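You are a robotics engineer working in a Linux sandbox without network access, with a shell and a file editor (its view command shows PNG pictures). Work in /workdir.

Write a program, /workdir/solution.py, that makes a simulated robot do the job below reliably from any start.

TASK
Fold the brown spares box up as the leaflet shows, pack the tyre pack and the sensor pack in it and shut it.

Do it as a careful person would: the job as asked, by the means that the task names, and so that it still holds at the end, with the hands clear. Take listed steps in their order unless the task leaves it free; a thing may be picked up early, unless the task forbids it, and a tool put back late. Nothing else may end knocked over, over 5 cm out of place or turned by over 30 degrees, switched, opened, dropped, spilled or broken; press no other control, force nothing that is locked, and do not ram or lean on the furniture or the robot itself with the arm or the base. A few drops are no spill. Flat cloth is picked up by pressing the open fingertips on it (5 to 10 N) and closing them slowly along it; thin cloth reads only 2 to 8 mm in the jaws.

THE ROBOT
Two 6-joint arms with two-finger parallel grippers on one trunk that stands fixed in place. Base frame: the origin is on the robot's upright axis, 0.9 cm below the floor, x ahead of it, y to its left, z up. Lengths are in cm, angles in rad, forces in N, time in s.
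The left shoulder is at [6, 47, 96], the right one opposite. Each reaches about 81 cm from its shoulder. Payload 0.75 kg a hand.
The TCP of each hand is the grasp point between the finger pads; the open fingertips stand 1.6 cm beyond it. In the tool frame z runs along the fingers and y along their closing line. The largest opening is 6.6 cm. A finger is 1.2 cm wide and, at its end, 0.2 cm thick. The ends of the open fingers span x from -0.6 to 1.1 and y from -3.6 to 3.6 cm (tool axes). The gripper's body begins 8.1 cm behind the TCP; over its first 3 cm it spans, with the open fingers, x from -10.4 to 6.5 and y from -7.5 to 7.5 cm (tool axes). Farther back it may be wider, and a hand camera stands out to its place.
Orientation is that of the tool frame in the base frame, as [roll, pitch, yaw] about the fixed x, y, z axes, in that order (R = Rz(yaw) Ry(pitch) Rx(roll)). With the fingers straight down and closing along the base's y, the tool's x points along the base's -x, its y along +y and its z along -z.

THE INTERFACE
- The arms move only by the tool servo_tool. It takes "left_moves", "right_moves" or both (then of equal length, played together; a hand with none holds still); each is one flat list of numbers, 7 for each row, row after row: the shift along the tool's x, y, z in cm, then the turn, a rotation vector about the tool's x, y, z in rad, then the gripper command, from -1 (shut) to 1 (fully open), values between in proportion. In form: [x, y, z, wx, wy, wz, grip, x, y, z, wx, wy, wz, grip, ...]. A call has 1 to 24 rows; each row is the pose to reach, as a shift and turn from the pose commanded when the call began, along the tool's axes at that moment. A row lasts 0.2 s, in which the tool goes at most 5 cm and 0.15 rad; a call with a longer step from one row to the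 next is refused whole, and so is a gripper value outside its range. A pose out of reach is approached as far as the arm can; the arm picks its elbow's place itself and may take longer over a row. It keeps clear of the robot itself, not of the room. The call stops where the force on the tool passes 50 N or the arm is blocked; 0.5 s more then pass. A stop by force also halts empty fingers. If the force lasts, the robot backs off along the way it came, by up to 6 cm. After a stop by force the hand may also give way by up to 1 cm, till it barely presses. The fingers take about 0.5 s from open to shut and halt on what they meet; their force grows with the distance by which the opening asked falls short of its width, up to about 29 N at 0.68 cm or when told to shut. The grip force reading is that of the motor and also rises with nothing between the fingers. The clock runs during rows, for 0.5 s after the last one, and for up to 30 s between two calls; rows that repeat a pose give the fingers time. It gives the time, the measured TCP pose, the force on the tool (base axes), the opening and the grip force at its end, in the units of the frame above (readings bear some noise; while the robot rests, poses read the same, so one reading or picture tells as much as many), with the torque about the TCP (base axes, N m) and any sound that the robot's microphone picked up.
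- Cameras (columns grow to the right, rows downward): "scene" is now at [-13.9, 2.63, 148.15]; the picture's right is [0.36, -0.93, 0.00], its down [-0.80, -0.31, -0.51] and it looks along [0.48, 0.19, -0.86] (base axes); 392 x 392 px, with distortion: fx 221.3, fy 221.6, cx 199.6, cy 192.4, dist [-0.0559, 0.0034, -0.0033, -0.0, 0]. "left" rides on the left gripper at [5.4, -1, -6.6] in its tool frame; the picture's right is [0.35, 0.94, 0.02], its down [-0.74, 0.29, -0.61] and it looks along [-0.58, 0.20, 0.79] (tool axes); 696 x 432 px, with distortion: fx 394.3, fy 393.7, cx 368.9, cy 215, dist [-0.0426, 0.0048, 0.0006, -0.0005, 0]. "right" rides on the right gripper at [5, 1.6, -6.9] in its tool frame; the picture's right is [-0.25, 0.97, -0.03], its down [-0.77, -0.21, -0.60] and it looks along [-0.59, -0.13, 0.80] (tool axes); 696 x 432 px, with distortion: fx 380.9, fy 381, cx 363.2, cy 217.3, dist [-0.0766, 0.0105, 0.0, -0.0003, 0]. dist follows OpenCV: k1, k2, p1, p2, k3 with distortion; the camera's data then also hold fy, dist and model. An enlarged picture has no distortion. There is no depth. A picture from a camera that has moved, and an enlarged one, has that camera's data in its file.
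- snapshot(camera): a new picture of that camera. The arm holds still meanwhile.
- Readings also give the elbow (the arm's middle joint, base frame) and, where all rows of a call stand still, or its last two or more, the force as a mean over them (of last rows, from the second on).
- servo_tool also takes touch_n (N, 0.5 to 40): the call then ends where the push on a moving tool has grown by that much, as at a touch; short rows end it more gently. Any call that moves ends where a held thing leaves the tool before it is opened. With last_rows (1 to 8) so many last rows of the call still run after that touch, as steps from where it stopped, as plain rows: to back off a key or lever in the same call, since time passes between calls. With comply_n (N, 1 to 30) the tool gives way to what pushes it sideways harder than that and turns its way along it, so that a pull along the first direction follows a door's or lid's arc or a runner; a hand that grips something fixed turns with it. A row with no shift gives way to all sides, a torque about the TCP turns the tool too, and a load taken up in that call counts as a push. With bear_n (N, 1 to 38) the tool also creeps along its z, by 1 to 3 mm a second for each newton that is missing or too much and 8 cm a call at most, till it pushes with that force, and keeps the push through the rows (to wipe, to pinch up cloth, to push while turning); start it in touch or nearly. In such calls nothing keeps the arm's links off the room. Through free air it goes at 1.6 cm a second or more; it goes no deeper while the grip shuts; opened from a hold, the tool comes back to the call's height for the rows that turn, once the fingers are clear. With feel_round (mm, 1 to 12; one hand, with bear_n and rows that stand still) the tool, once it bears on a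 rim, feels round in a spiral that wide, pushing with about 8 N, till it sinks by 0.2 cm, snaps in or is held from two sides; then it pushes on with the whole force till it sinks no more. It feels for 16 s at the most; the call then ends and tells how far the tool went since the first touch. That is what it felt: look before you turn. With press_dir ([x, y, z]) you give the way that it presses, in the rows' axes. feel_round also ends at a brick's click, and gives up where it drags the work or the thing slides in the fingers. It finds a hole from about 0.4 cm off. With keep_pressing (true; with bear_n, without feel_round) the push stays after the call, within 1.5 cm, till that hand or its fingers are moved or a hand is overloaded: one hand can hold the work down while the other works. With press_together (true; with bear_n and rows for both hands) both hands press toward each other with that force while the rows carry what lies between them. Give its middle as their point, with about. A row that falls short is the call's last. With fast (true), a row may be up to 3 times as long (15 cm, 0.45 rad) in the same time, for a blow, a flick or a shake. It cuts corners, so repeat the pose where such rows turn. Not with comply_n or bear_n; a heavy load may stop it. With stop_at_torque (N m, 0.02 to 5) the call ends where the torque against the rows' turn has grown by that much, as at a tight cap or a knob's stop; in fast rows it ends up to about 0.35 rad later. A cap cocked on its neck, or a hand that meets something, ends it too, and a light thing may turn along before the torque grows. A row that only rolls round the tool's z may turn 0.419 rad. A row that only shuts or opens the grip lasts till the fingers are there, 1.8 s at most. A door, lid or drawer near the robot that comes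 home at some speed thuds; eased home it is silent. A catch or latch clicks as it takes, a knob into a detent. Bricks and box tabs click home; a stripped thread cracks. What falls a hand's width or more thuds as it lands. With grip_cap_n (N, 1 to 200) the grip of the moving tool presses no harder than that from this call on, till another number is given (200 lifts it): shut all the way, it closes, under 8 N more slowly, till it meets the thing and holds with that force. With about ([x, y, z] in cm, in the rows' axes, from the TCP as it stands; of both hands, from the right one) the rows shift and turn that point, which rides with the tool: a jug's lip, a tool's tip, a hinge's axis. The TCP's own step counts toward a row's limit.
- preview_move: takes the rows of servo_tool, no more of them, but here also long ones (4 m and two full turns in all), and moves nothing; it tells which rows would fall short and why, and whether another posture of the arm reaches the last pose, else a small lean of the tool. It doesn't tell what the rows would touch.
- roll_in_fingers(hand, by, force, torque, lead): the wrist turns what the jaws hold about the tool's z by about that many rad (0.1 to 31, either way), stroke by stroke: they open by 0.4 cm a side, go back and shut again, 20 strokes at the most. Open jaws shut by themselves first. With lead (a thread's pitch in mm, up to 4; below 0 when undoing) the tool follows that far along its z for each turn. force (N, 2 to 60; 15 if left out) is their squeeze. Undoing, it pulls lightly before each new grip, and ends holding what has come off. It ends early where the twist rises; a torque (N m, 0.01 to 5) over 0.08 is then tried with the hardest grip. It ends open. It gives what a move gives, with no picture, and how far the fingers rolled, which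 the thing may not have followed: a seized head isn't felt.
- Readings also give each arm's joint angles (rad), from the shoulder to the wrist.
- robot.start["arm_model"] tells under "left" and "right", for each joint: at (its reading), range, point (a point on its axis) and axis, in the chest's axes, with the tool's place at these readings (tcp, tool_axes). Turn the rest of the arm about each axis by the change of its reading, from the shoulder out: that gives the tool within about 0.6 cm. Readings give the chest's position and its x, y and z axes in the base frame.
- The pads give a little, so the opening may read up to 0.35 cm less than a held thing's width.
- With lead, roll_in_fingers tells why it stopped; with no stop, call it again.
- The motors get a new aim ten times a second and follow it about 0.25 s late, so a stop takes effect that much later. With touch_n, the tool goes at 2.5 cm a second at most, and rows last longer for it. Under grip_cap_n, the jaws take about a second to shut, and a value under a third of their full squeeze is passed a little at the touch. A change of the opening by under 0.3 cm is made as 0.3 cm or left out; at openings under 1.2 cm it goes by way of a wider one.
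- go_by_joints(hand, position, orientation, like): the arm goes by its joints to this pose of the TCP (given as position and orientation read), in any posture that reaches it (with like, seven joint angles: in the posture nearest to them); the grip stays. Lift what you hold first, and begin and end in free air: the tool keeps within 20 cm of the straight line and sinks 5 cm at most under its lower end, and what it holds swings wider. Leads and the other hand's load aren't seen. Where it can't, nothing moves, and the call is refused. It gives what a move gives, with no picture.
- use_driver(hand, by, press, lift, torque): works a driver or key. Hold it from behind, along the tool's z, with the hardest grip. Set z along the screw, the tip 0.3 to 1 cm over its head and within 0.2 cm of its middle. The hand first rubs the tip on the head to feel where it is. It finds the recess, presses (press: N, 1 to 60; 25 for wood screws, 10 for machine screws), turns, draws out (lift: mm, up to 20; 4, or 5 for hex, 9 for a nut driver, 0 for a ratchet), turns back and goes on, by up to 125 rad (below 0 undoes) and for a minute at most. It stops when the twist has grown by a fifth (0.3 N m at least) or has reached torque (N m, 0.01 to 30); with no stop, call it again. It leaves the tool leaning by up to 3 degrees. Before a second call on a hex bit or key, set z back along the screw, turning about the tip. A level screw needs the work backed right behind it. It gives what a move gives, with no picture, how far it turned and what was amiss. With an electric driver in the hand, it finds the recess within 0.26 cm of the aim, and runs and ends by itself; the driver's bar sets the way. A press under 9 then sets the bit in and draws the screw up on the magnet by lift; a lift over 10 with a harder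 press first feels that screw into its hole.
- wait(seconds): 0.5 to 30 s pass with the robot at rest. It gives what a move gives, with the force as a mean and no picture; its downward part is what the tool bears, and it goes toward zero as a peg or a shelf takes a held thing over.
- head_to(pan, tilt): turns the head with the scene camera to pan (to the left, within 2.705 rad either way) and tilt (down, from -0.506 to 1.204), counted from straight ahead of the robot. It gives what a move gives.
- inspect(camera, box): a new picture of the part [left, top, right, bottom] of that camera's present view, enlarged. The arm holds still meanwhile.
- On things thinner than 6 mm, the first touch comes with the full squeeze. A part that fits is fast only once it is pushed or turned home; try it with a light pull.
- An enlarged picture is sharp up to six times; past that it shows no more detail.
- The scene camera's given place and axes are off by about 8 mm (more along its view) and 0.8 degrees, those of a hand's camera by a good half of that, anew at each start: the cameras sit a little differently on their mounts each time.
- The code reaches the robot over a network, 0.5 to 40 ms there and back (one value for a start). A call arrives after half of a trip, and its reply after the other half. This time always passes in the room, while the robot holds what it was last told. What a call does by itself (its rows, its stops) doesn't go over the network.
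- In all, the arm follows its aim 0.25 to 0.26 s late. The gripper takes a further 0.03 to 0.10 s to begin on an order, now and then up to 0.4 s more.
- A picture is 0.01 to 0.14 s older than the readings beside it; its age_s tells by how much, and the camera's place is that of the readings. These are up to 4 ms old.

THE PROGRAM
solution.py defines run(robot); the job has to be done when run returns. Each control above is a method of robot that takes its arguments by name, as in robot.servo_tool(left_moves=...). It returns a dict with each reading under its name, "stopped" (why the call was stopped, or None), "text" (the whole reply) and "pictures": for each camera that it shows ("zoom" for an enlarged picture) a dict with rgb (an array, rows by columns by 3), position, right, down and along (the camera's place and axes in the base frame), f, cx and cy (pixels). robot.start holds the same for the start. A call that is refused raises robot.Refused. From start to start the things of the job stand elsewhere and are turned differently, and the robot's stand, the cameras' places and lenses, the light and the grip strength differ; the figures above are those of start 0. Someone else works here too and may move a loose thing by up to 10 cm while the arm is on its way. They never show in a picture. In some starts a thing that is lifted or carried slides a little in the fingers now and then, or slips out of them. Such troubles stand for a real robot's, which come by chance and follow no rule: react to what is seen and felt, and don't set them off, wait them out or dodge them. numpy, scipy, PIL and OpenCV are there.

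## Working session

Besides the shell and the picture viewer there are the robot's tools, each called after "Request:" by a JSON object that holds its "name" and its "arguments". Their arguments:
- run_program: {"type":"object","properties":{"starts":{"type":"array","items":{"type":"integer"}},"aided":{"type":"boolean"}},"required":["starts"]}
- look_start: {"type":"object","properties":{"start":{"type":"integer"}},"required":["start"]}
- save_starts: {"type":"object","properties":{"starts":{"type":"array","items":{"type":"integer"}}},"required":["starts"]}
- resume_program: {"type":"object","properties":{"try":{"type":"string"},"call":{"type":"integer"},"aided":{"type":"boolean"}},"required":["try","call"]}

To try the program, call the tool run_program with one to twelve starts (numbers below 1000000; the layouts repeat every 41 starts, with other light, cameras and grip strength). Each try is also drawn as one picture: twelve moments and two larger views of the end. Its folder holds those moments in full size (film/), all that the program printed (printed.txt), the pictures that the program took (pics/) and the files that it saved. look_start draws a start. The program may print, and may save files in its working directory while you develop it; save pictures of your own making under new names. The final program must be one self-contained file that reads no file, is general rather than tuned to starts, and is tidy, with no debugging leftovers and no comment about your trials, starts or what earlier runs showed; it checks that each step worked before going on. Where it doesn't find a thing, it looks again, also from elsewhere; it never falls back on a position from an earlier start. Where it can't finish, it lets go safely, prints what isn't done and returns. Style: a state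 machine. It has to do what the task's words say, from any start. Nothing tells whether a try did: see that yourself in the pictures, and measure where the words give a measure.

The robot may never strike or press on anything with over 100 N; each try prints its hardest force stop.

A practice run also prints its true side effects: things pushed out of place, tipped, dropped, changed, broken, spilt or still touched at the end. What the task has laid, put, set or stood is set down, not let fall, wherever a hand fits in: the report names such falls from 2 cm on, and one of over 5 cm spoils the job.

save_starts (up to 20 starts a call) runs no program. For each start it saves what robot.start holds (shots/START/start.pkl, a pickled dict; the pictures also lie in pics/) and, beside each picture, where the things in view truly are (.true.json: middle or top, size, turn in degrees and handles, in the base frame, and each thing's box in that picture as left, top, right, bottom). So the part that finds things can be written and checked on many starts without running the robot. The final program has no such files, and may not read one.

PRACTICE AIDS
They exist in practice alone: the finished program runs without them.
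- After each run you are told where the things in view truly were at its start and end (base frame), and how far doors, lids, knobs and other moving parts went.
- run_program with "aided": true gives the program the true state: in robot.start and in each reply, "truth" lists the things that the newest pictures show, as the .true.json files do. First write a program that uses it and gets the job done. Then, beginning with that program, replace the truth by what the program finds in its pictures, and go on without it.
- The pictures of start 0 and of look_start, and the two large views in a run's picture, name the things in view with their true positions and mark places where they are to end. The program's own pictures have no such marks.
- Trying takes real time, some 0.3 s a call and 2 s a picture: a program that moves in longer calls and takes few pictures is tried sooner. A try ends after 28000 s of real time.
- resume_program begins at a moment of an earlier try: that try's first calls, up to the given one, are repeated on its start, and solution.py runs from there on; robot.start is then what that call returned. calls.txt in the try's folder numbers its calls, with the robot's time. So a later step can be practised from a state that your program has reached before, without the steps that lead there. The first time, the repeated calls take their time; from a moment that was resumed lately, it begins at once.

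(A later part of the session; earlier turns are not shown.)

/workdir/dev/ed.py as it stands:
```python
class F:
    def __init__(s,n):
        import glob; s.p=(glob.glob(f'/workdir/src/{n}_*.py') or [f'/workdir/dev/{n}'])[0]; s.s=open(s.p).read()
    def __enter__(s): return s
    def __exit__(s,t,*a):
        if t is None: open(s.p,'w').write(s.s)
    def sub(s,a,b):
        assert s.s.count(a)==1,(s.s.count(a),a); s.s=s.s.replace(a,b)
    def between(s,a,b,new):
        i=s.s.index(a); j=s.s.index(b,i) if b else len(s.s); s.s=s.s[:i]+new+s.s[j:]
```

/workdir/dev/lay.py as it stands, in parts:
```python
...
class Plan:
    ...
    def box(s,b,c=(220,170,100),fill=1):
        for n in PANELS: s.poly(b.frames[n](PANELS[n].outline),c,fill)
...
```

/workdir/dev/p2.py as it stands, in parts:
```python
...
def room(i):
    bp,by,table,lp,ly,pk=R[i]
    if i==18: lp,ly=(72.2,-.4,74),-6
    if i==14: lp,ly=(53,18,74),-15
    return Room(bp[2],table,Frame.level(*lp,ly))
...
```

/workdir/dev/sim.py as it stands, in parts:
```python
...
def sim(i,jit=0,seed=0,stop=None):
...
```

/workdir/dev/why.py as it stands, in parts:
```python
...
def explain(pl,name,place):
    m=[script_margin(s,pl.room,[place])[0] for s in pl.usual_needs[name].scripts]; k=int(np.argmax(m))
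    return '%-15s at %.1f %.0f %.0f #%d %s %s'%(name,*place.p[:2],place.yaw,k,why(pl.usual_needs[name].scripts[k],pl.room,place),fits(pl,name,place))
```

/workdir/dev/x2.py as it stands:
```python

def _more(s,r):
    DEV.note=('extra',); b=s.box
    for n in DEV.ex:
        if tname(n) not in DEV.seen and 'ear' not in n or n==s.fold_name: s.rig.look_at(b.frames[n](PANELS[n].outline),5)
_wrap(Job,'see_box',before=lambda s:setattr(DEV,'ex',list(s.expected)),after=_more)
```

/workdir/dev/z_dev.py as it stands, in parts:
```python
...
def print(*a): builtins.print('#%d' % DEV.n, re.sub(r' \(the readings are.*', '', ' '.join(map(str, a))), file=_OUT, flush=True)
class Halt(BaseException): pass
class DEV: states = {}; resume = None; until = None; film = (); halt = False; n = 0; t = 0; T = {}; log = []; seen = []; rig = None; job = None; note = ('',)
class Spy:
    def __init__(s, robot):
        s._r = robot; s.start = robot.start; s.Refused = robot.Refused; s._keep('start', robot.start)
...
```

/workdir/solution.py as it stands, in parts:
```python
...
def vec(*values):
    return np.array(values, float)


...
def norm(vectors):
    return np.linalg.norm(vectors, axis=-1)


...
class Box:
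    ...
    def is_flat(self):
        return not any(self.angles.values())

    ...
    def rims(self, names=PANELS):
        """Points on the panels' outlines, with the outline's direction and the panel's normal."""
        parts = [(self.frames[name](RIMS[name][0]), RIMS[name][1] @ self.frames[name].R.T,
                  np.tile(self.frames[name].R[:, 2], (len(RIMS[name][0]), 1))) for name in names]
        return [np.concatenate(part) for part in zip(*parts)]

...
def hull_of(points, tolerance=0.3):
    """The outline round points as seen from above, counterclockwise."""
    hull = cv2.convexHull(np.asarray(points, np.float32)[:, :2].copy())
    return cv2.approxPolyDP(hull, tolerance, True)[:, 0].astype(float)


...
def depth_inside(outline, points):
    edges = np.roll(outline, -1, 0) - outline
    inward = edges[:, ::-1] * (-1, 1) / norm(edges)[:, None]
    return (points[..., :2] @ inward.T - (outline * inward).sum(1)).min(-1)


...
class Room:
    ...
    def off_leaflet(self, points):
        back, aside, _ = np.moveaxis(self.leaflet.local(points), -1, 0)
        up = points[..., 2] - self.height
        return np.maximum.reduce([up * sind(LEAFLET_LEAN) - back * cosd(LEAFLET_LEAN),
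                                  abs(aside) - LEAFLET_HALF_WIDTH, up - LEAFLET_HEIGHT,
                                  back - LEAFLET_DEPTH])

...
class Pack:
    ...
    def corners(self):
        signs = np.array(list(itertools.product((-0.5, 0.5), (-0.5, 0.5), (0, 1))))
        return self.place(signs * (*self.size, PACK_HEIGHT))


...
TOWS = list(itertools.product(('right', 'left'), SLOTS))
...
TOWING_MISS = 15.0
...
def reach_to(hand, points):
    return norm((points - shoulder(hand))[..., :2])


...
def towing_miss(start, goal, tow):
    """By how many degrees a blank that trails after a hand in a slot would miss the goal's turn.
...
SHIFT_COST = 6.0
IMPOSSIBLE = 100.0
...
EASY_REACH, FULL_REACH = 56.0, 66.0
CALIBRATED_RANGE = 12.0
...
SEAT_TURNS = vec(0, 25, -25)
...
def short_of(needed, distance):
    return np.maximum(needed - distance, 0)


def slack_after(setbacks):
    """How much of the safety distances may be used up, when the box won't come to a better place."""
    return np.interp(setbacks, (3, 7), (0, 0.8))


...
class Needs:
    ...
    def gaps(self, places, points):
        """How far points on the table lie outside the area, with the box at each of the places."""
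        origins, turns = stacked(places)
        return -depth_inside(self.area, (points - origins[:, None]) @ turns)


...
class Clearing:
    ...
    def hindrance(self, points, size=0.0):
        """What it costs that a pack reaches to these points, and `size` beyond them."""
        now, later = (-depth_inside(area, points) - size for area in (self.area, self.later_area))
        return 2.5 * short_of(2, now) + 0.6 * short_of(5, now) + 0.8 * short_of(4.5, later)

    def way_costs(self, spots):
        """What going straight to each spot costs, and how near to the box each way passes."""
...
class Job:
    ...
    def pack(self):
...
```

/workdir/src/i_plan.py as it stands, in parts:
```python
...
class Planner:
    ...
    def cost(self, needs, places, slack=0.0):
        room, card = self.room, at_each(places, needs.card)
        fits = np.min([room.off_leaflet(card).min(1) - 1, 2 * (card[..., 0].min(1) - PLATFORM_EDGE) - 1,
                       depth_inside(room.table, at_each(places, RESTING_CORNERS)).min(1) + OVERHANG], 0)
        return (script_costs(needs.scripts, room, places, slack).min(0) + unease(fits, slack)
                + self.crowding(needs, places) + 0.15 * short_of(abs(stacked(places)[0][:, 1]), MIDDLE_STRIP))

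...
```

View /tmp/a.png

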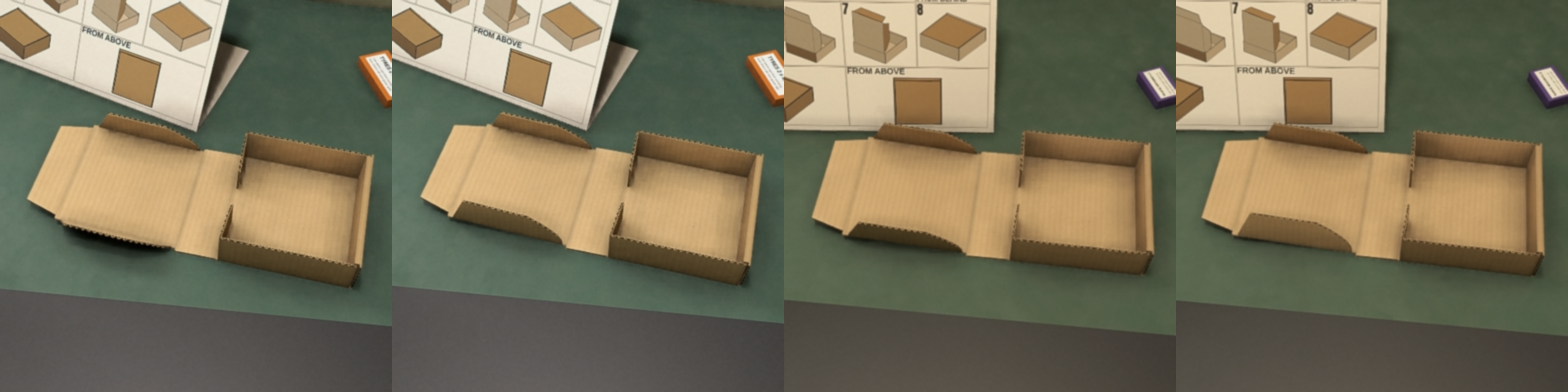

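```bash
cd /workdir && OMP_NUM_THREADS=1 timeout 570 python3 dev/sim.py "[28,29]" 0 "range(8)" v | grep -v "The box"
```

```text
28 0 37s CAL Cs(62,-35) Ct(61,-24) [34 -18 6]rt [35 -24 6]rt CAL l [39 -28 18] fsl [39 -28 6] nsl [32 -16 0] fs [38 -12 12] ns [38 -10 0] nw [36 -4 0] l P P
28 1 41s M(37,-43) CAL Cs(61,-35) [34 -18 6]rt Ct(63,-45) [35 -26 6]rt CAL l [39 -28 18] fsl [39 -28 6] nsl [35 -16 6] fs [38 -12 12] [38 -12 12] ns [38 -12 12] nbe [38 -10 0] nw P P
28 2 40s M(33,-40) CAL Cs(61,-46) Ct(64,-30) [35 -24 6]rt [35 -26 6]rt CAL l [39 -28 18] fsl [39 -28 6] nsl [35 -16 6] fs [38 -12 12] ns [38 -12 12] nbe [38 -10 0] nw [36 -4 0] l P P
28 3 39s M(44,-41) CAL Ct(63,-45) Cs(63,-32) [34 -26 0]rt [35 -26 6]rt CAL l [39 -30 18] fsl [39 -28 6] [39 -28 6] nsl [31 -16 0] fs [38 -12 12] ns [32 -16 -12] nw [36 -4 0] l P P
28 4 34s CAL Cs(60,-45) Ct(64,-30) [35 -24 6]rt [39 -26 18]rt CAL l [39 -26 18] fsl [39 -28 6] nsl [35 -16 6] fs [38 -12 12] ns [38 -10 0] nw [36 -4 0] l P P
28 5 38s M(43,-37) CAL Ct(64,-34) Cs(62,-23) [34 -26 0]rt [35 -26 6]rt CAL l [39 -30 18] fsl [39 -28 6] nsl [38 -16 12] [35 -16 6] fs [38 -12 12] ns [38 -16 12] fwl [32 -16 -12] nw [36 -4 0] bwl P P
28 6 45s CAL Cs(61,-45) Ct(64,-34) [34 -26 0]rt [39 -28 18]rt [39 -28 18]rt [39 -28 18]rb [39 -28 18]rt [39 -28 18]rb [39 -28 18]rb CAL l [39 -30 18] fsl [39 -28 6] nsl [32 -16 0] fs [38 -12 12] ns [38 -12 6] nbe [38 -14 12] fbe [32 -16 -12] nw [35 -4 6] l P P
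28 7 40s CAL Ct(64,-34) Cs(62,-23) [34 -26 0]rt [35 -26 6]rt [35 -26 6]rt [35 -28 6]rb CAL l [39 -30 18] fsl [39 -28 6] nsl [34 -16 0] fs [38 -12 12] ns [32 -16 -12] nw [35 -4 6] l P P
29 0 40s CAL Ct(53,-23) Rs(47,-7) Cs(62,-16) [38 -2 12]lt [38 -2 12]rt CAL l [40 -6 -6] Ct(53,-24) [44 10 0] fs [40 -6 6] fwl P P
29 1 45s M(46,-14) CAL Cs(49,-25) Rt(46,-8) Ct(61,-17) [38 -2 12]lt [38 -2 12]rt CAL l [39 -4 -6] [39 -4 -6] fsl Cs(51,-25) [44 10 0] fs [40 -6 6] fwl [40 -6 0] nw P P
29 2 45s CAL Ct(53,-22) Rs(46,-9) Cs(61,-14) [38 -2 12]lt [38 -2 12]rt [38 -6 12]rt Ct(51,-28) BRINK CAL l [39 -4 -6] fsl [44 10 0] fs [40 -6 6] fwl Rt(54,-18) Rt(51,-14) Rt(53,-18) Rt(58,-17) NEG:near wing:-0.1 P P
29 3 46s CAL Cs(49,-25) Rt(45,-7) Ct(62,-17) [38 -2 12]lt [38 -2 12]rt CAL l [39 -2 -6] [39 -2 -6] [39 -2 -6] [39 -2 -6] nsl [40 8 12] fs [39 -2 12] fwl [40 -6 0] f [40 -6 0] l P P
29 4 42s CAL Ct(53,-23) Rs(48,-9) Cs(61,-16) [38 -2 12]lt [38 -2 12]rt [38 -4 12]rt [38 -6 12]rb Ct(54,-23) [39 -4 -6]rb CAL l [40 8 12] fs [40 -6 6] f [40 -6 0] fbe NEG:near wing:-0.1 P P
29 5 39s CAL Cs(52,-22) Rt(44,-8) Ct(62,-17) [38 -2 12]lt [38 -2 12]rt CAL l [40 -4 -6] nsl [40 8 12] fs Cs(57,-8) [40 -6 6] f [40 -6 0] nw P P
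29 6 40s M(37,-9) CAL Ct(53,-21) Rs(44,-10) Cs(63,-16) [38 -2 12]lt [38 -2 12]rt CAL l [40 -4 -6] [40 -4 -6] nsl [40 8 12] fs [40 -6 6] f [40 -6 0] nw [39 0 12] f P P
29 7 40s M(46,-19) CAL Cs(53,-22) Rt(46,-10) Ct(63,-15) [38 -2 12]lt [38 -2 12]rt CAL l [39 -4 -6] fsl [40 8 12] fs Cs(56,-8) [40 -6 6] f [40 -6 0] fbe P P
n 16 bad, shifts, clears, cals [0.75 8.38 3.12 2.  ]
```

```bash
cd /workdir && cat > /tmp/t.py <<'E'
import sys; sys.argv=['x','','','']; sys.path.insert(0,'dev')
from sim import *
from why import *
def one(a):
    o=[]
    def stop(j,nm):
        if nm=='shift': o.append('%s | %s | c %s'%(explain(j.planner,j.fold_name,j.box.place),explain(j.planner,j.fold_name,j.goal)[15:],j.planner.cost(j.planner.usual_needs[j.fold_name],[j.box.place,j.goal])))
        return j.fold_name=='far side'
    sim(a[0],0,a[1],stop=stop); return '\n'.join(o)
from multiprocessing import Pool
with Pool(2) as p: print('\n\n'.join(p.map(one,((28,6),(28,7),(29,3),(29,4)),1)))
E
OMP_NUM_THREADS=1 python3 /tmp/t.py; sed -n '/^def way_between/,$p' src/h_scripts.py
```

```text
lid             at 29.3 6 24 #0 {'l.plat@27/45': -3.5, 'l.elbow@26/45': -8.6, 'l.wrist@9/45': -0.6, 'l.lim2@26/45': -0.4, 'r.plat@1/27': 1.2, 'r.reach@0/27': 1.5, 'r.lim1@2/27': -0.2} {'cleaf': 1.0, 'cplat': -21.9, 'table': -10.0} |  at 33.8 -26 0 #0 {} {'cleaf': 1.3} | c [722.91   3.45]
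lid             at 31.4 -11 7 #0 {} {'cplat': -5.0, 'table': -0.7} |  at 38.8 -28 18 #0 {'l.reach@23/45': 1.0} {'cleaf': 0.9, 'cplat': 0.8, 'table': 1.8} | c [157.01   7.43]
lid             at 40.1 -27 18 #0 {'l.reach@23/45': 1.2} {'cleaf': -0.3} |  at 38.8 -28 18 #0 {'l.reach@23/45': 1.0} {'cleaf': 0.9, 'cplat': 0.8, 'table': 1.8} | c [111.89   7.43]
lid             at 37.9 -29 14 #0 {'l.reach@23/45': -0.2, 'l.lim1@23/45': 0.2} {'cleaf': 1.2} |  at 38.8 -28 18 #0 {'l.reach@23/45': 1.0} {'cleaf': 0.9, 'cplat': 0.8, 'table': 1.8} | c [111.69   7.43]
lid             at 38.4 -27 22 #0 {'l.plat@26/45': 1.3, 'l.reach@23/45': 1.8} {'cleaf': 1.2, 'cplat': -2.6, 'table': -0.1} |  at 38.8 -28 18 #0 {'l.reach@23/45': 1.0} {'cleaf': 0.9, 'cplat': 0.8, 'table': 1.8} | c [129.29   7.43]
lid             at 38.1 -30 13 #0 {'l.reach@23/45': -1.0, 'l.lim1@23/45': -2.8} {'cleaf': 1.9} |  at 38.8 -28 18 #0 {'l.reach@23/45': 1.0} {'cleaf': 0.9, 'cplat': 0.8, 'table': 1.8} | c [131.76   7.43]
lid             at 37.0 -30 23 #0 {'l.plat@26/45': -0.7, 'l.reach@23/45': -0.1, 'l.lim1@23/45': 0.3} {'cplat': -6.1, 'table': -1.9} |  at 38.8 -28 18 #0 {'l.reach@23/45': 1.0} {'cleaf': 0.9, 'cplat': 0.8, 'table': 1.8} | c [287.87   7.43]
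far side lift   at 38.5 -27 19 #0 {} {'cleaf': 1.4, 'cplat': -0.1, 'table': 1.0} |  at 38.8 -30 18 #0 {'l.leaf@18/33': 1.4} {'cleaf': 1.4, 'cplat': 1.3, 'table': 1.8} | c [109.46   5.74]
near side lift  at 38.4 -30 18 #6 {'l.plat@18/33': -2.2} {'cplat': -6.2, 'table': 1.4} |  at 38.8 -28 6 #7 {'l.plat@18/33': 1.0, 'r.plat@1/6': 1.5, 'r.elbow@0/6': 1.6} {'cleaf': 1.0} | c [301.96   8.75]
far side        at 38.1 -28 6 #0 {'l.reach@0/27': -8.6, 'l.lim1@2/27': -7.1} {'cleaf': 1.5} |  at 32.5 -16 0 #0 {} {} | c [227.62   0.41]

lid             at 29.3 7 24 #0 {'l.plat@27/45': -3.5, 'l.elbow@26/45': -9.0, 'l.wrist@9/45': -0.5, 'l.lim2@26/45': -0.8, 'r.plat@1/27': 1.2, 'r.reach@0/27': 0.8, 'r.lim1@2/27': -1.4} {'cleaf': 1.0, 'cplat': -22.0, 'table': -10.1} |  at 33.8 -26 0 #0 {} {'cleaf': 1.4} | c [731.75   3.27]
lid             at 31.4 -11 12 #0 {'l.plat@26/45': -0.5, 'l.wrist@26/45': 1.4} {'cplat': -9.5, 'table': -3.2} |  at 35.0 -26 6 #0 {} {'cleaf': 1.4} | c [353.85   3.28]
lid             at 36.3 -26 -0 #0 {'l.reach@23/45': 1.3} {'cleaf': -0.8} |  at 35.0 -26 6 #0 {} {'cleaf': 1.4} | c [114.81   3.28]
lid             at 33.8 -28 12 #0 {} {'cplat': -4.4, 'table': -0.5} |  at 35.0 -28 6 #0 {'l.reach@23/45': 1.4} {'cleaf': 1.9} | c [149.6    4.12]
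far side lift   at 35.3 -29 9 #0 {'l.leaf@18/33': -0.8} {'cleaf': 0.9, 'cplat': 1.2} |  at 38.8 -30 18 #0 {'l.leaf@18/33': 1.4} {'cleaf': 1.8, 'cplat': 1.3, 'table': 1.8} | c [116.69   5.8 ]
near side lift  at 38.7 -30 22 #6 {'l.plat@18/33': -2.2} {'cplat': -7.8, 'table': 0.3} |  at 38.8 -28 6 #7 {'l.plat@18/33': 1.0, 'r.plat@1/6': 1.5, 'r.elbow@0/6': 1.6} {'cleaf': 1.0} | c [333.35   8.76]
far side        at 37.8 -29 5 #0 {'l.reach@0/27': -8.8, 'l.lim1@2/27': -7.1} {'cleaf': 1.7} |  at 33.8 -16 0 #0 {} {} | c [232.17   0.18]

lid             at 35.0 19 39 #1 {'l.plat@27/45': -2.8, 'l.elbow@26/45': -11.9, 'l.wrist@10/45': 0.0, 'l.lim2@26/45': -3.8, 'r.reach@0/27': -11.4, 'r.lim1@2/27': -7.4} {'cplat': -19.3, 'table': -9.3} |  at 37.5 -2 12 #1 {} {'table': -0.9} | c [808.67   3.07]
lid             at 36.9 2 17 #1 {'l.elbow@26/45': 1.2, 'r.lim1@2/27': 1.1} {'cplat': -2.3, 'table': 0.7} |  at 37.5 -2 12 #1 {} {'table': -0.9} | c [126.58   3.07]
near side lift  at 38.1 -3 8 #18 {'l.plat@18/33': -0.9, 'l.elbow@18/33': -5.4, 'r.plat@1/6': -0.3, 'r.wrist@2/6': 1.6} {'cplat': 0.8, 'table': -1.5} |  at 38.8 -2 -6 #12 {'l.leaf@32/33': 1.1, 'l.elbow@18/33': 0.5, 'r.plat@1/6': 0.5, 'r.wrist@2/6': 1.2} {'table': -2.4} | c [172.17   8.98]
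near side lift  at 38.9 -2 -3 #18 {'l.leaf@32/33': -0.6, 'l.elbow@18/33': 0.5, 'r.plat@1/6': 0.5, 'r.wrist@2/6': 1.3} {'table': -1.7} |  at 38.8 -2 -6 #12 {'l.leaf@32/33': 1.1, 'l.elbow@18/33': 0.5, 'r.plat@1/6': 0.5, 'r.wrist@2/6': 1.2} {'table': -2.4} | c [116.09   8.98]
near side lift  at 38.7 -3 -5 #12 {'l.leaf@32/33': 2.0, 'l.elbow@18/33': -0.1, 'r.plat@1/6': 0.4, 'r.wrist@2/6': 1.0} {'table': -2.6} |  at 38.8 -2 -6 #12 {'l.leaf@32/33': 1.1, 'l.elbow@18/33': 0.5, 'r.plat@1/6': 0.5, 'r.wrist@2/6': 1.2} {'table': -2.4} | c [112.15   8.98]
near side lift  at 38.0 -1 -6 #12 {'l.leaf@32/33': 1.4, 'l.elbow@18/33': -0.4, 'r.plat@1/6': -0.2, 'r.wrist@2/6': 1.3} {'table': -2.6} |  at 38.8 -2 -6 #12 {'l.leaf@32/33': 1.1, 'l.elbow@18/33': 0.5, 'r.plat@1/6': 0.5, 'r.wrist@2/6': 1.2} {'table': -2.4} | c [113.     8.98]
far side        at 38.9 -3 -7 #2 {} {'table': -3.2} |  at 40.0 8 12 #1 {} {} | c [3.13 0.57]

lid             at 34.9 19 40 #1 {'l.plat@27/45': -2.8, 'l.elbow@26/45': -12.6, 'l.wrist@10/45': -0.2, 'l.lim2@26/45': -4.4, 'r.reach@0/27': -11.4, 'r.lim1@2/27': -7.4} {'cplat': -19.9, 'table': -9.7} |  at 37.5 -2 12 #1 {} {'table': -1.2} | c [827.36   2.86]
lid             at 34.3 3 20 #0 {'l.plat@26/45': -1.5, 'l.elbow@26/45': -2.5, 'l.wrist@2/45': 1.5, 'r.reach@0/27': 1.6, 'r.lim1@2/27': 0.3} {'cplat': -9.6, 'table': -3.1} |  at 37.5 -2 12 #1 {} {'table': -1.2} | c [373.33   2.86]
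lid             at 37.0 -4 20 #0 {'l.plat@26/45': 0.8, 'l.wrist@27/45': 1.3} {'cplat': -4.2, 'table': -1.4} |  at 37.5 -4 12 #0 {} {'table': -2.3} | c [152.17   4.06]
lid             at 36.7 -6 23 #0 {'l.plat@26/45': -1.2, 'l.wrist@27/45': 0.3} {'cplat': -7.0, 'table': -1.9} |  at 37.5 -6 12 #0 {} {'table': -3.4} | c [310.04   6.68]
lid             at 35.3 -9 11 #0 {} {'cplat': -0.2, 'table': -6.9} |  at 38.8 -4 -6 #1 {} {'table': -3.7} | c [127.01   2.93]
far side        at 38.8 -4 -2 #6 {} {'table': -3.3} |  at 40.0 8 12 #1 {} {} | c [3.67 0.6 ]
def way_between(start, end, count):
    change = start.change_to(end)
    return [start.nudged(part * change) for part in np.linspace(0, 1, count)]


def dragging_script(hand, press, places):
    keys = [press.placed(place) for place in places]
    travel = keys[-1].p - keys[0].p
    push = press.push + 0.6 * norm(press.push) * travel / max(norm(travel), 2)
    return [*placed(come_down(hand, press), places[0]), UNMOVED,
            *(move(hand, key.pushing(*push), stride=0.5, swing=2, on_surface=True) for key in keys),
            *placed(go_up(hand, press), places[-1])]


def base_slide_scripts(box, goal, force=10):
    """The open fingertips of one hand press on the base and take the blank along."""
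    along = 0 if any(box.angles[f'{side} back ear'] > 20 for side in ACROSS) else 6
    for hand, heading, tilt in itertools.product(('right', 'left'), (80, 100, 55), (15, 30, 42)):
        yield dragging_script(hand, hold_key(hand, 0, along, tilt, force, heading, FULL_OPENING),
                              way_between(box.place, goal, 6))


def towing_miss(start, goal, tow):
    """By how many degrees a blank that trails after a hand in a slot would miss the goal's turn.

    The way must not lead steeply away from the shoulder: the arm would act as a strut and jam on the table.
    """
    hand, slot = tow
    ends, travel = np.array([start(slot), goal(slot)]), goal(slot) - start(slot)
    reaches = reach_to(hand, ends)
    strutting = (ends - shoulder(hand)) @ travel > STRUT_LIMIT * norm(travel) * reaches ** 2
    slant = np.radians(bearing(travel) - bearing(start(slot) - start(BLANK_MIDDLE)))
    if strutting.any() or reaches.max() > 69 or ends[:, 0].min() < 25 or abs(slant) > 1.2:
        return 180
    swing = slant - 2 * np.arctan(np.tan(slant / 2) * np.exp(-norm(travel) / TRAILING_LENGTH))
    return abs(start.yaw + np.degrees(swing) - goal.yaw)


def towing_scripts(box, goal, force=4.5):
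    """A fingertip's corner catches in a slot and tows the blank, however slippery the finger is."""
    miss = partial(towing_miss, box.place, goal)
    for hand, slot in sorted((tow for tow in TOWS if miss(tow) < TOWING_MISS), key=miss)[:1]:
        travel = box.place.local(goal(slot)) - slot
        run_up = Frame(-0.7 * travel / max(abs(travel[1]), norm(travel) / 2, 0.1), BASE.R)
        places = way_between(box.place @ run_up, goal @ run_up.inverse(), 6)
        for heading, tilt in ((25, 24), (50, 24), (50, 34), (75, 24), (75, 34), (60, 43)):
            R = attitude(-SIDE[hand] * heading, tilt, -6)
            hook = finger(slot - 0.45 * R[:, 0], R, FULL_OPENING, -EZ, -force * EZ)
            yield dragging_script(hand, hook, places)


def lid_slide_scripts(box, goal):
    """The left jaws take the raised lid by its faces and lead the blank."""
    for pitch, skew in itertools.product((32, 24), (0, 18, -18)):
        hold = on_lid_end(pitch, skew)
        yield [UNMOVED, *placed(take_lid(box.angles['lid'], pitch, skew), box.place),
               move('left', *map(hold.placed, way_between(box.place, goal, 6)), stride=0.8, swing=1.5),
               *placed(leave_lid(pitch, skew), goal)]


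def tray_slide_scripts(box, goal):
    for tilt in (0, 15, -15):
        hold = astride_front(3, 0, tilt)
        yield [*placed(take_front(3, tilt), box.place),
               move('right', *map(hold.placed, way_between(box.place, goal, 6)), stride=1, swing=2),
               *placed(leave_front(hold), goal)]


def pack_push_scripts(pack, spot):
    """Two fingertips push a pack along the table."""
    way = Frame(pack.place.p, turn(EZ, bearing(spot - pack.place.p)))
    start, end = way.local(pack.corners())[:, 0].min() - 1.8, way.local(spot)[0] - 3.5
    for aside, hand, tilt, heading in itertools.product(
            (0, 30, -30, 55, -55), ('right', 'left'), (10, 28, 45), (0, 180)):
        first, last = (Key(vec(reach, 0, 1), attitude(heading + aside, tilt), 3.2) for reach in (start, end))
        yield placed([*come_down(hand, first), move(hand, last, stride=1),
                      *go_up(hand, replace(last, p=last.p - EX))], way)


def carrying_scripts(pack, seat, lift):
    """Takes a pack across its width, carries it this high and sets it down on a seat."""
    holds = [(tilt, 0) for tilt in (22, 10, 0, 32)]
    if lift < OVER_WALLS:
        holds += [(40, 0), (-45, 0), (45, pack.size[0] / 2 - 2)]
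    for laid, (tilt, short), taken in itertools.product((0, 180), holds, (0, 180)):
        def over(place, heading, height, opening=0.0):
            return Key(vec(-short * cosd(heading), 0, 0.55 + height), attitude(heading, tilt),
                       opening).placed(place)

        start, end = partial(over, pack.place, taken), partial(over, seat, laid)
        loose, holding = pack.size[1] + 1.1, dict(grip=PACK_GRIP, carrying=True)
        yield [Fly('right', start(HOVER)), move('right', start(4, FULL_OPENING), stride=2),
               Check('check_pack_unmoved'), move('right', start(0, FULL_OPENING), stride=1),
               move('right', start(0), still_rows=7, grip=PACK_GRIP), Check('check_pack_held'),
               move('right', start(min(lift, 1.5)), stride=1, **holding),
               move('right', *(start(lift).toward(end(lift), part) for part in np.linspace(0, 1, 5)),
                    stride=3, swing=8, **holding),
               move('right', end(0), **holding),
               move('right', *[end(0, loose)] * 3, end(HOVER, loose), stride=2)]
```

```bash
cd /workdir && cat > /tmp/e.py <<'E'
import sys; sys.path.insert(0,'dev')
from ed import F
with F('i') as f:
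    f.between("        The more often packs had to be cleared away","        chosen = [next(",'''        The more often packs had to be cleared away, the more the box keeps off them instead.
        The more often a shift has missed, the more room the next one leaves for a miss.
        """
        all_needs = [first, *map(self.usual_needs.get, later_folds)]
        places, totals = self.places + [box.place], [np.zeros(1)]
        first_cost = self.cost(first, places, slack_after(setbacks))
        for needs in reversed(all_needs):
            cost = (first_cost if needs is first else
                    np.r_[self.usual_costs[needs], self.cost(needs, [box.place])])
            overlap = sum(np.clip(0.5 - needs.gaps(places, pack.corners()).min(1), 0, 3) for pack in packs)
            totals.insert(0, cost + 2 * max(clearings - 2, 0) * overlap
                          + np.minimum(totals[0], totals[0].min() + SHIFT_COST))
        total = totals[0]
        total[:-1] += (SHIFT_COST + setbacks * (setbacks / 2 + first_cost[:-1] - first_cost[:-1].min())
                       + 0.03 * vec(*map(box.place.distance, self.places)))
        if box.is_flat():
            off_best = vec(*map(self.places[total[:-1].argmin()].distance, places))
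            total += 0.5 * short_of(off_best, CALIBRATED_RANGE - 4)
            total[:-1] += [0.1 * min(TOWING_MISS, *(towing_miss(box.place, place, tow) for tow in TOWS)) ** 2
                           for place in self.places]
''')
    f.between("        reach = reach_to('right', spots)\n        cost = (self.hindrance(corners)","        return [seats","""        reach, off_edge = reach_to('right', spots), depth_inside(room.table, spots)
        off_card = -depth_inside(hull_of(self.box.rims()[0]), corners).max(-1)
        cost = (self.hindrance(corners).max(-1) + 10 * short_of(0.7, off_card) + 0.03 * abs(SEAT_TURNS[:, None])
                + 0.3 * short_of(reach, 48) + short_of(reach, 63) + 4 * short_of(reach, FULL_REACH)
                + 5 * short_of(5, off_edge) + IMPOSSIBLE * (off_edge < 3.5)
                + short_of(8, room.off_leaflet(spots)))
        for other in self.others:
            cost += ((cost.min(0) + 2 * short_of(10, norm(spots - spots[:, None]))).min(1)
                     + 3 * short_of(2.5, -depth_inside(hull_of(other.corners()), corners).max(-1)))
        cost += self.way_costs(spots)[0] + IMPOSSIBLE * (norm(spots - self.pack.place.p) < 1.5)
""")
    f.sub("""        cost = (self.hindrance(corners).max(-1) + 10 * short_of(0.7, off_card) + 0.03 * abs(SEAT_TURNS[:, None])
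""","""        cost = (self.hindrance(corners).max(-1) + 10 * short_of(0.7, off_card)
""")
    f.sub("""                + short_of(8, room.off_leaflet(spots)))
        for other""","""                + short_of(8, room.off_leaflet(spots)) + 0.03 * abs(SEAT_TURNS[:, None]))
        for other""")
with F('j') as f:
    f.sub("'clear': 14, 'shift': 18,","'clear': 14, 'shift': 24,")
E
python3 /tmp/e.py; dev/mk; awk 'length>110' solution.py; OMP_NUM_THREADS=1 timeout 570 python3 dev/sim.py "[28,29]" 0 "range(10)" v | grep -v "The box"
```

```text
28 0 39s CAL Cs(62,-35) Ct(61,-24) [34 -18 6]rt [34 -22 0]rt CAL l [39 -28 18] fsl [39 -28 6] nsl [32 -16 0] fs [38 -12 12] ns [38 -10 0] nw [36 -4 0] l P P
28 1 43s M(37,-43) CAL Cs(61,-35) [34 -18 6]rt Ct(63,-45) [35 -26 6]rt CAL l [39 -28 18] fsl [39 -28 6] nsl [35 -16 6] fs [38 -12 12] [38 -12 12] ns [38 -12 12] nbe [38 -10 0] nw P P
28 2 43s M(33,-40) CAL Cs(61,-46) Ct(64,-30) [35 -24 6]rt [35 -22 6]rt CAL l [39 -28 18] fsl [39 -28 6] nsl [35 -16 6] fs [38 -12 12] ns [38 -12 12] nbe [38 -10 0] nw [36 -4 0] l P P
28 3 43s M(44,-41) CAL Ct(63,-45) Cs(63,-32) [34 -26 0]rt [35 -26 6]rt CAL l [39 -30 18] fsl [39 -28 6] [39 -28 6] nsl [31 -16 0] fs [38 -12 12] ns [32 -16 -12] nw [36 -4 0] l P P
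28 4 39s CAL Cs(60,-45) Ct(64,-30) [35 -24 6]rt [34 -22 0]rt CAL l [39 -26 18] fsl [39 -28 6] nsl [35 -16 6] fs [38 -12 12] ns [38 -10 0] nw [36 -4 0] l P P
28 5 41s M(43,-37) CAL Ct(64,-34) Cs(62,-23) [34 -26 0]rt [35 -26 6]rt CAL l [39 -30 18] fsl [39 -28 6] nsl [38 -16 12] [34 -16 0] fs [38 -12 12] ns [38 -16 12] fwl [32 -16 -12] nw [36 -4 0] bwl P P
28 6 41s CAL Cs(61,-45) Ct(64,-34) [34 -26 0]rt [34 -24 0]rt CAL l [39 -30 18] fsl [39 -28 6] nsl [34 -16 0] fs [38 -12 12] ns [35 -8 0] nbe [38 -14 12] fbe [32 -16 -12] nw [35 -4 6] l P P
28 7 41s CAL Ct(64,-34) Cs(62,-23) [34 -26 0]rt [35 -26 6]rt [35 -26 6]rt [35 -28 6]rb CAL l [39 -30 18] fsl [39 -28 6] nsl [34 -16 0] fs [38 -12 12] ns [32 -16 -12] nw [35 -4 6] l P P
28 8 44s M(34,-43) CAL Cs(61,-46) Ct(64,-30) [34 -26 0]rt [34 -24 0]rt LEAF-0.9 [34 -28 0]rt CAL l [39 -28 18] [39 -28 18] fsl [39 -30 6] nsl [35 -16 6] [35 -16 6] fs [38 -12 12] ns [38 -12 6] nbe [41 -20 24] fw [38 -10 0] nw [36 -4 0] l P P
28 9 47s CAL Ct(63,-35) Cs(60,-25) [34 -18 6]rt [35 -22 6]rt [35 -26 6]rt CAL l [39 -28 18] [39 -28 18] [39 -28 18] fsl [39 -28 6] [39 -28 6] nsl [35 -16 6] fs [38 -12 12] ns NEG:near back ear:-0.1 [38 -14 12] l [38 -10 0] nw [36 -4 0] l P P
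29 0 35s CAL Ct(53,-23) Rs(47,-7) Cs(62,-16) [38 -2 12]lt [38 -2 12]rt CAL l [40 -6 -6] Ct(53,-24) [44 10 0] fs [40 -6 6] fwl P P
29 1 41s M(46,-14) CAL Cs(49,-25) Rt(46,-8) Ct(61,-17) [38 -2 12]lt [38 -2 12]rt CAL l [39 -4 -6] [39 -4 -6] fsl Cs(51,-25) [44 10 0] fs [40 -6 6] fwl [40 -6 0] nw P P
29 2 39s CAL Ct(53,-22) Rs(46,-9) Cs(61,-14) [38 -2 12]lt [38 -2 12]rt [38 -6 12]rt Ct(51,-25) Ct(56,-21) CAL TOUCHt1 TOUCHt1 [39 -4 -6] fsl [40 8 12] fs [40 -6 6] f [40 -6 0] nw [39 0 12] bwl P P
29 3 41s CAL Cs(49,-25) Rt(45,-7) Ct(62,-17) [38 -2 12]lt [38 -2 12]rt CAL l [39 -2 -6] Cs(52,-23) [40 -6 -6] nsl [40 8 12] fs [40 -6 6] f [40 -6 0] nw P P
29 4 39s CAL Ct(53,-23) Rs(48,-9) Cs(61,-16) [38 -2 12]lt [38 -2 12]rt [38 -4 12]rt [39 -4 -6]rb [36 0 6]rb CAL l [39 -4 -6] fsl [40 8 12] fs [40 -6 6] f [40 -6 0] nw P P
29 5 36s CAL Cs(52,-22) Rt(44,-8) Ct(62,-17) [38 -2 12]lt [38 -2 12]rt CAL l [40 -4 -6] nsl [40 8 12] fs Cs(57,-8) [40 -6 6] f [40 -6 0] nw P P
29 6 38s M(37,-9) CAL Ct(53,-21) Rs(44,-10) Cs(63,-16) [38 -2 12]lt [38 -2 12]rt CAL l [40 -4 -6] [40 -4 -6] nsl [40 8 12] fs [40 -6 6] f [40 -6 0] nw [39 0 12] f P P
29 7 37s M(46,-19) CAL Cs(53,-22) Rt(46,-10) Ct(63,-15) [38 -2 12]lt [38 -2 12]rt CAL l [39 -4 -6] fsl [40 8 12] fs Cs(56,-8) [40 -6 6] f [40 -6 0] fbe P P
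29 8 42s M(38,-6) CAL Ct(52,-22) Rs(46,-7) Cs(61,-17) [38 -2 12]lt [38 -2 12]rt CAL l [39 -4 -6] [39 -4 -6] fsl [40 -4 -6] nsl [40 8 12] fs [40 -6 0] f [40 -6 0] fw P P
29 9 43s CAL Cs(52,-23) Rt(47,-12) Ct(62,-15) [38 -2 12]lt [38 -2 12]rt CAL l [40 -6 -6] Rs(54,-20) Rs(54,-16) Rs(54,-20) TOUCHs0 TOUCHs1 [42 10 0] fs [40 -6 6]rb fwl [40 -6 6] f [40 -6 0] r [40 -2 12] l P P
n 20 bad, shifts, clears, cals [0.75 8.55 3.   2.  ]
```

```bash
cd /workdir && cp -r src /tmp/src_162; dev/rs - - "" x2.py; (OMP_NUM_THREADS=1 nohup nice python3 dev/sim.py "[i for i in range(38) if i not in (28,29)]" 0 "[1]" > /tmp/sim_all.txt 2>&1 &)
```

```text
(no output)
```

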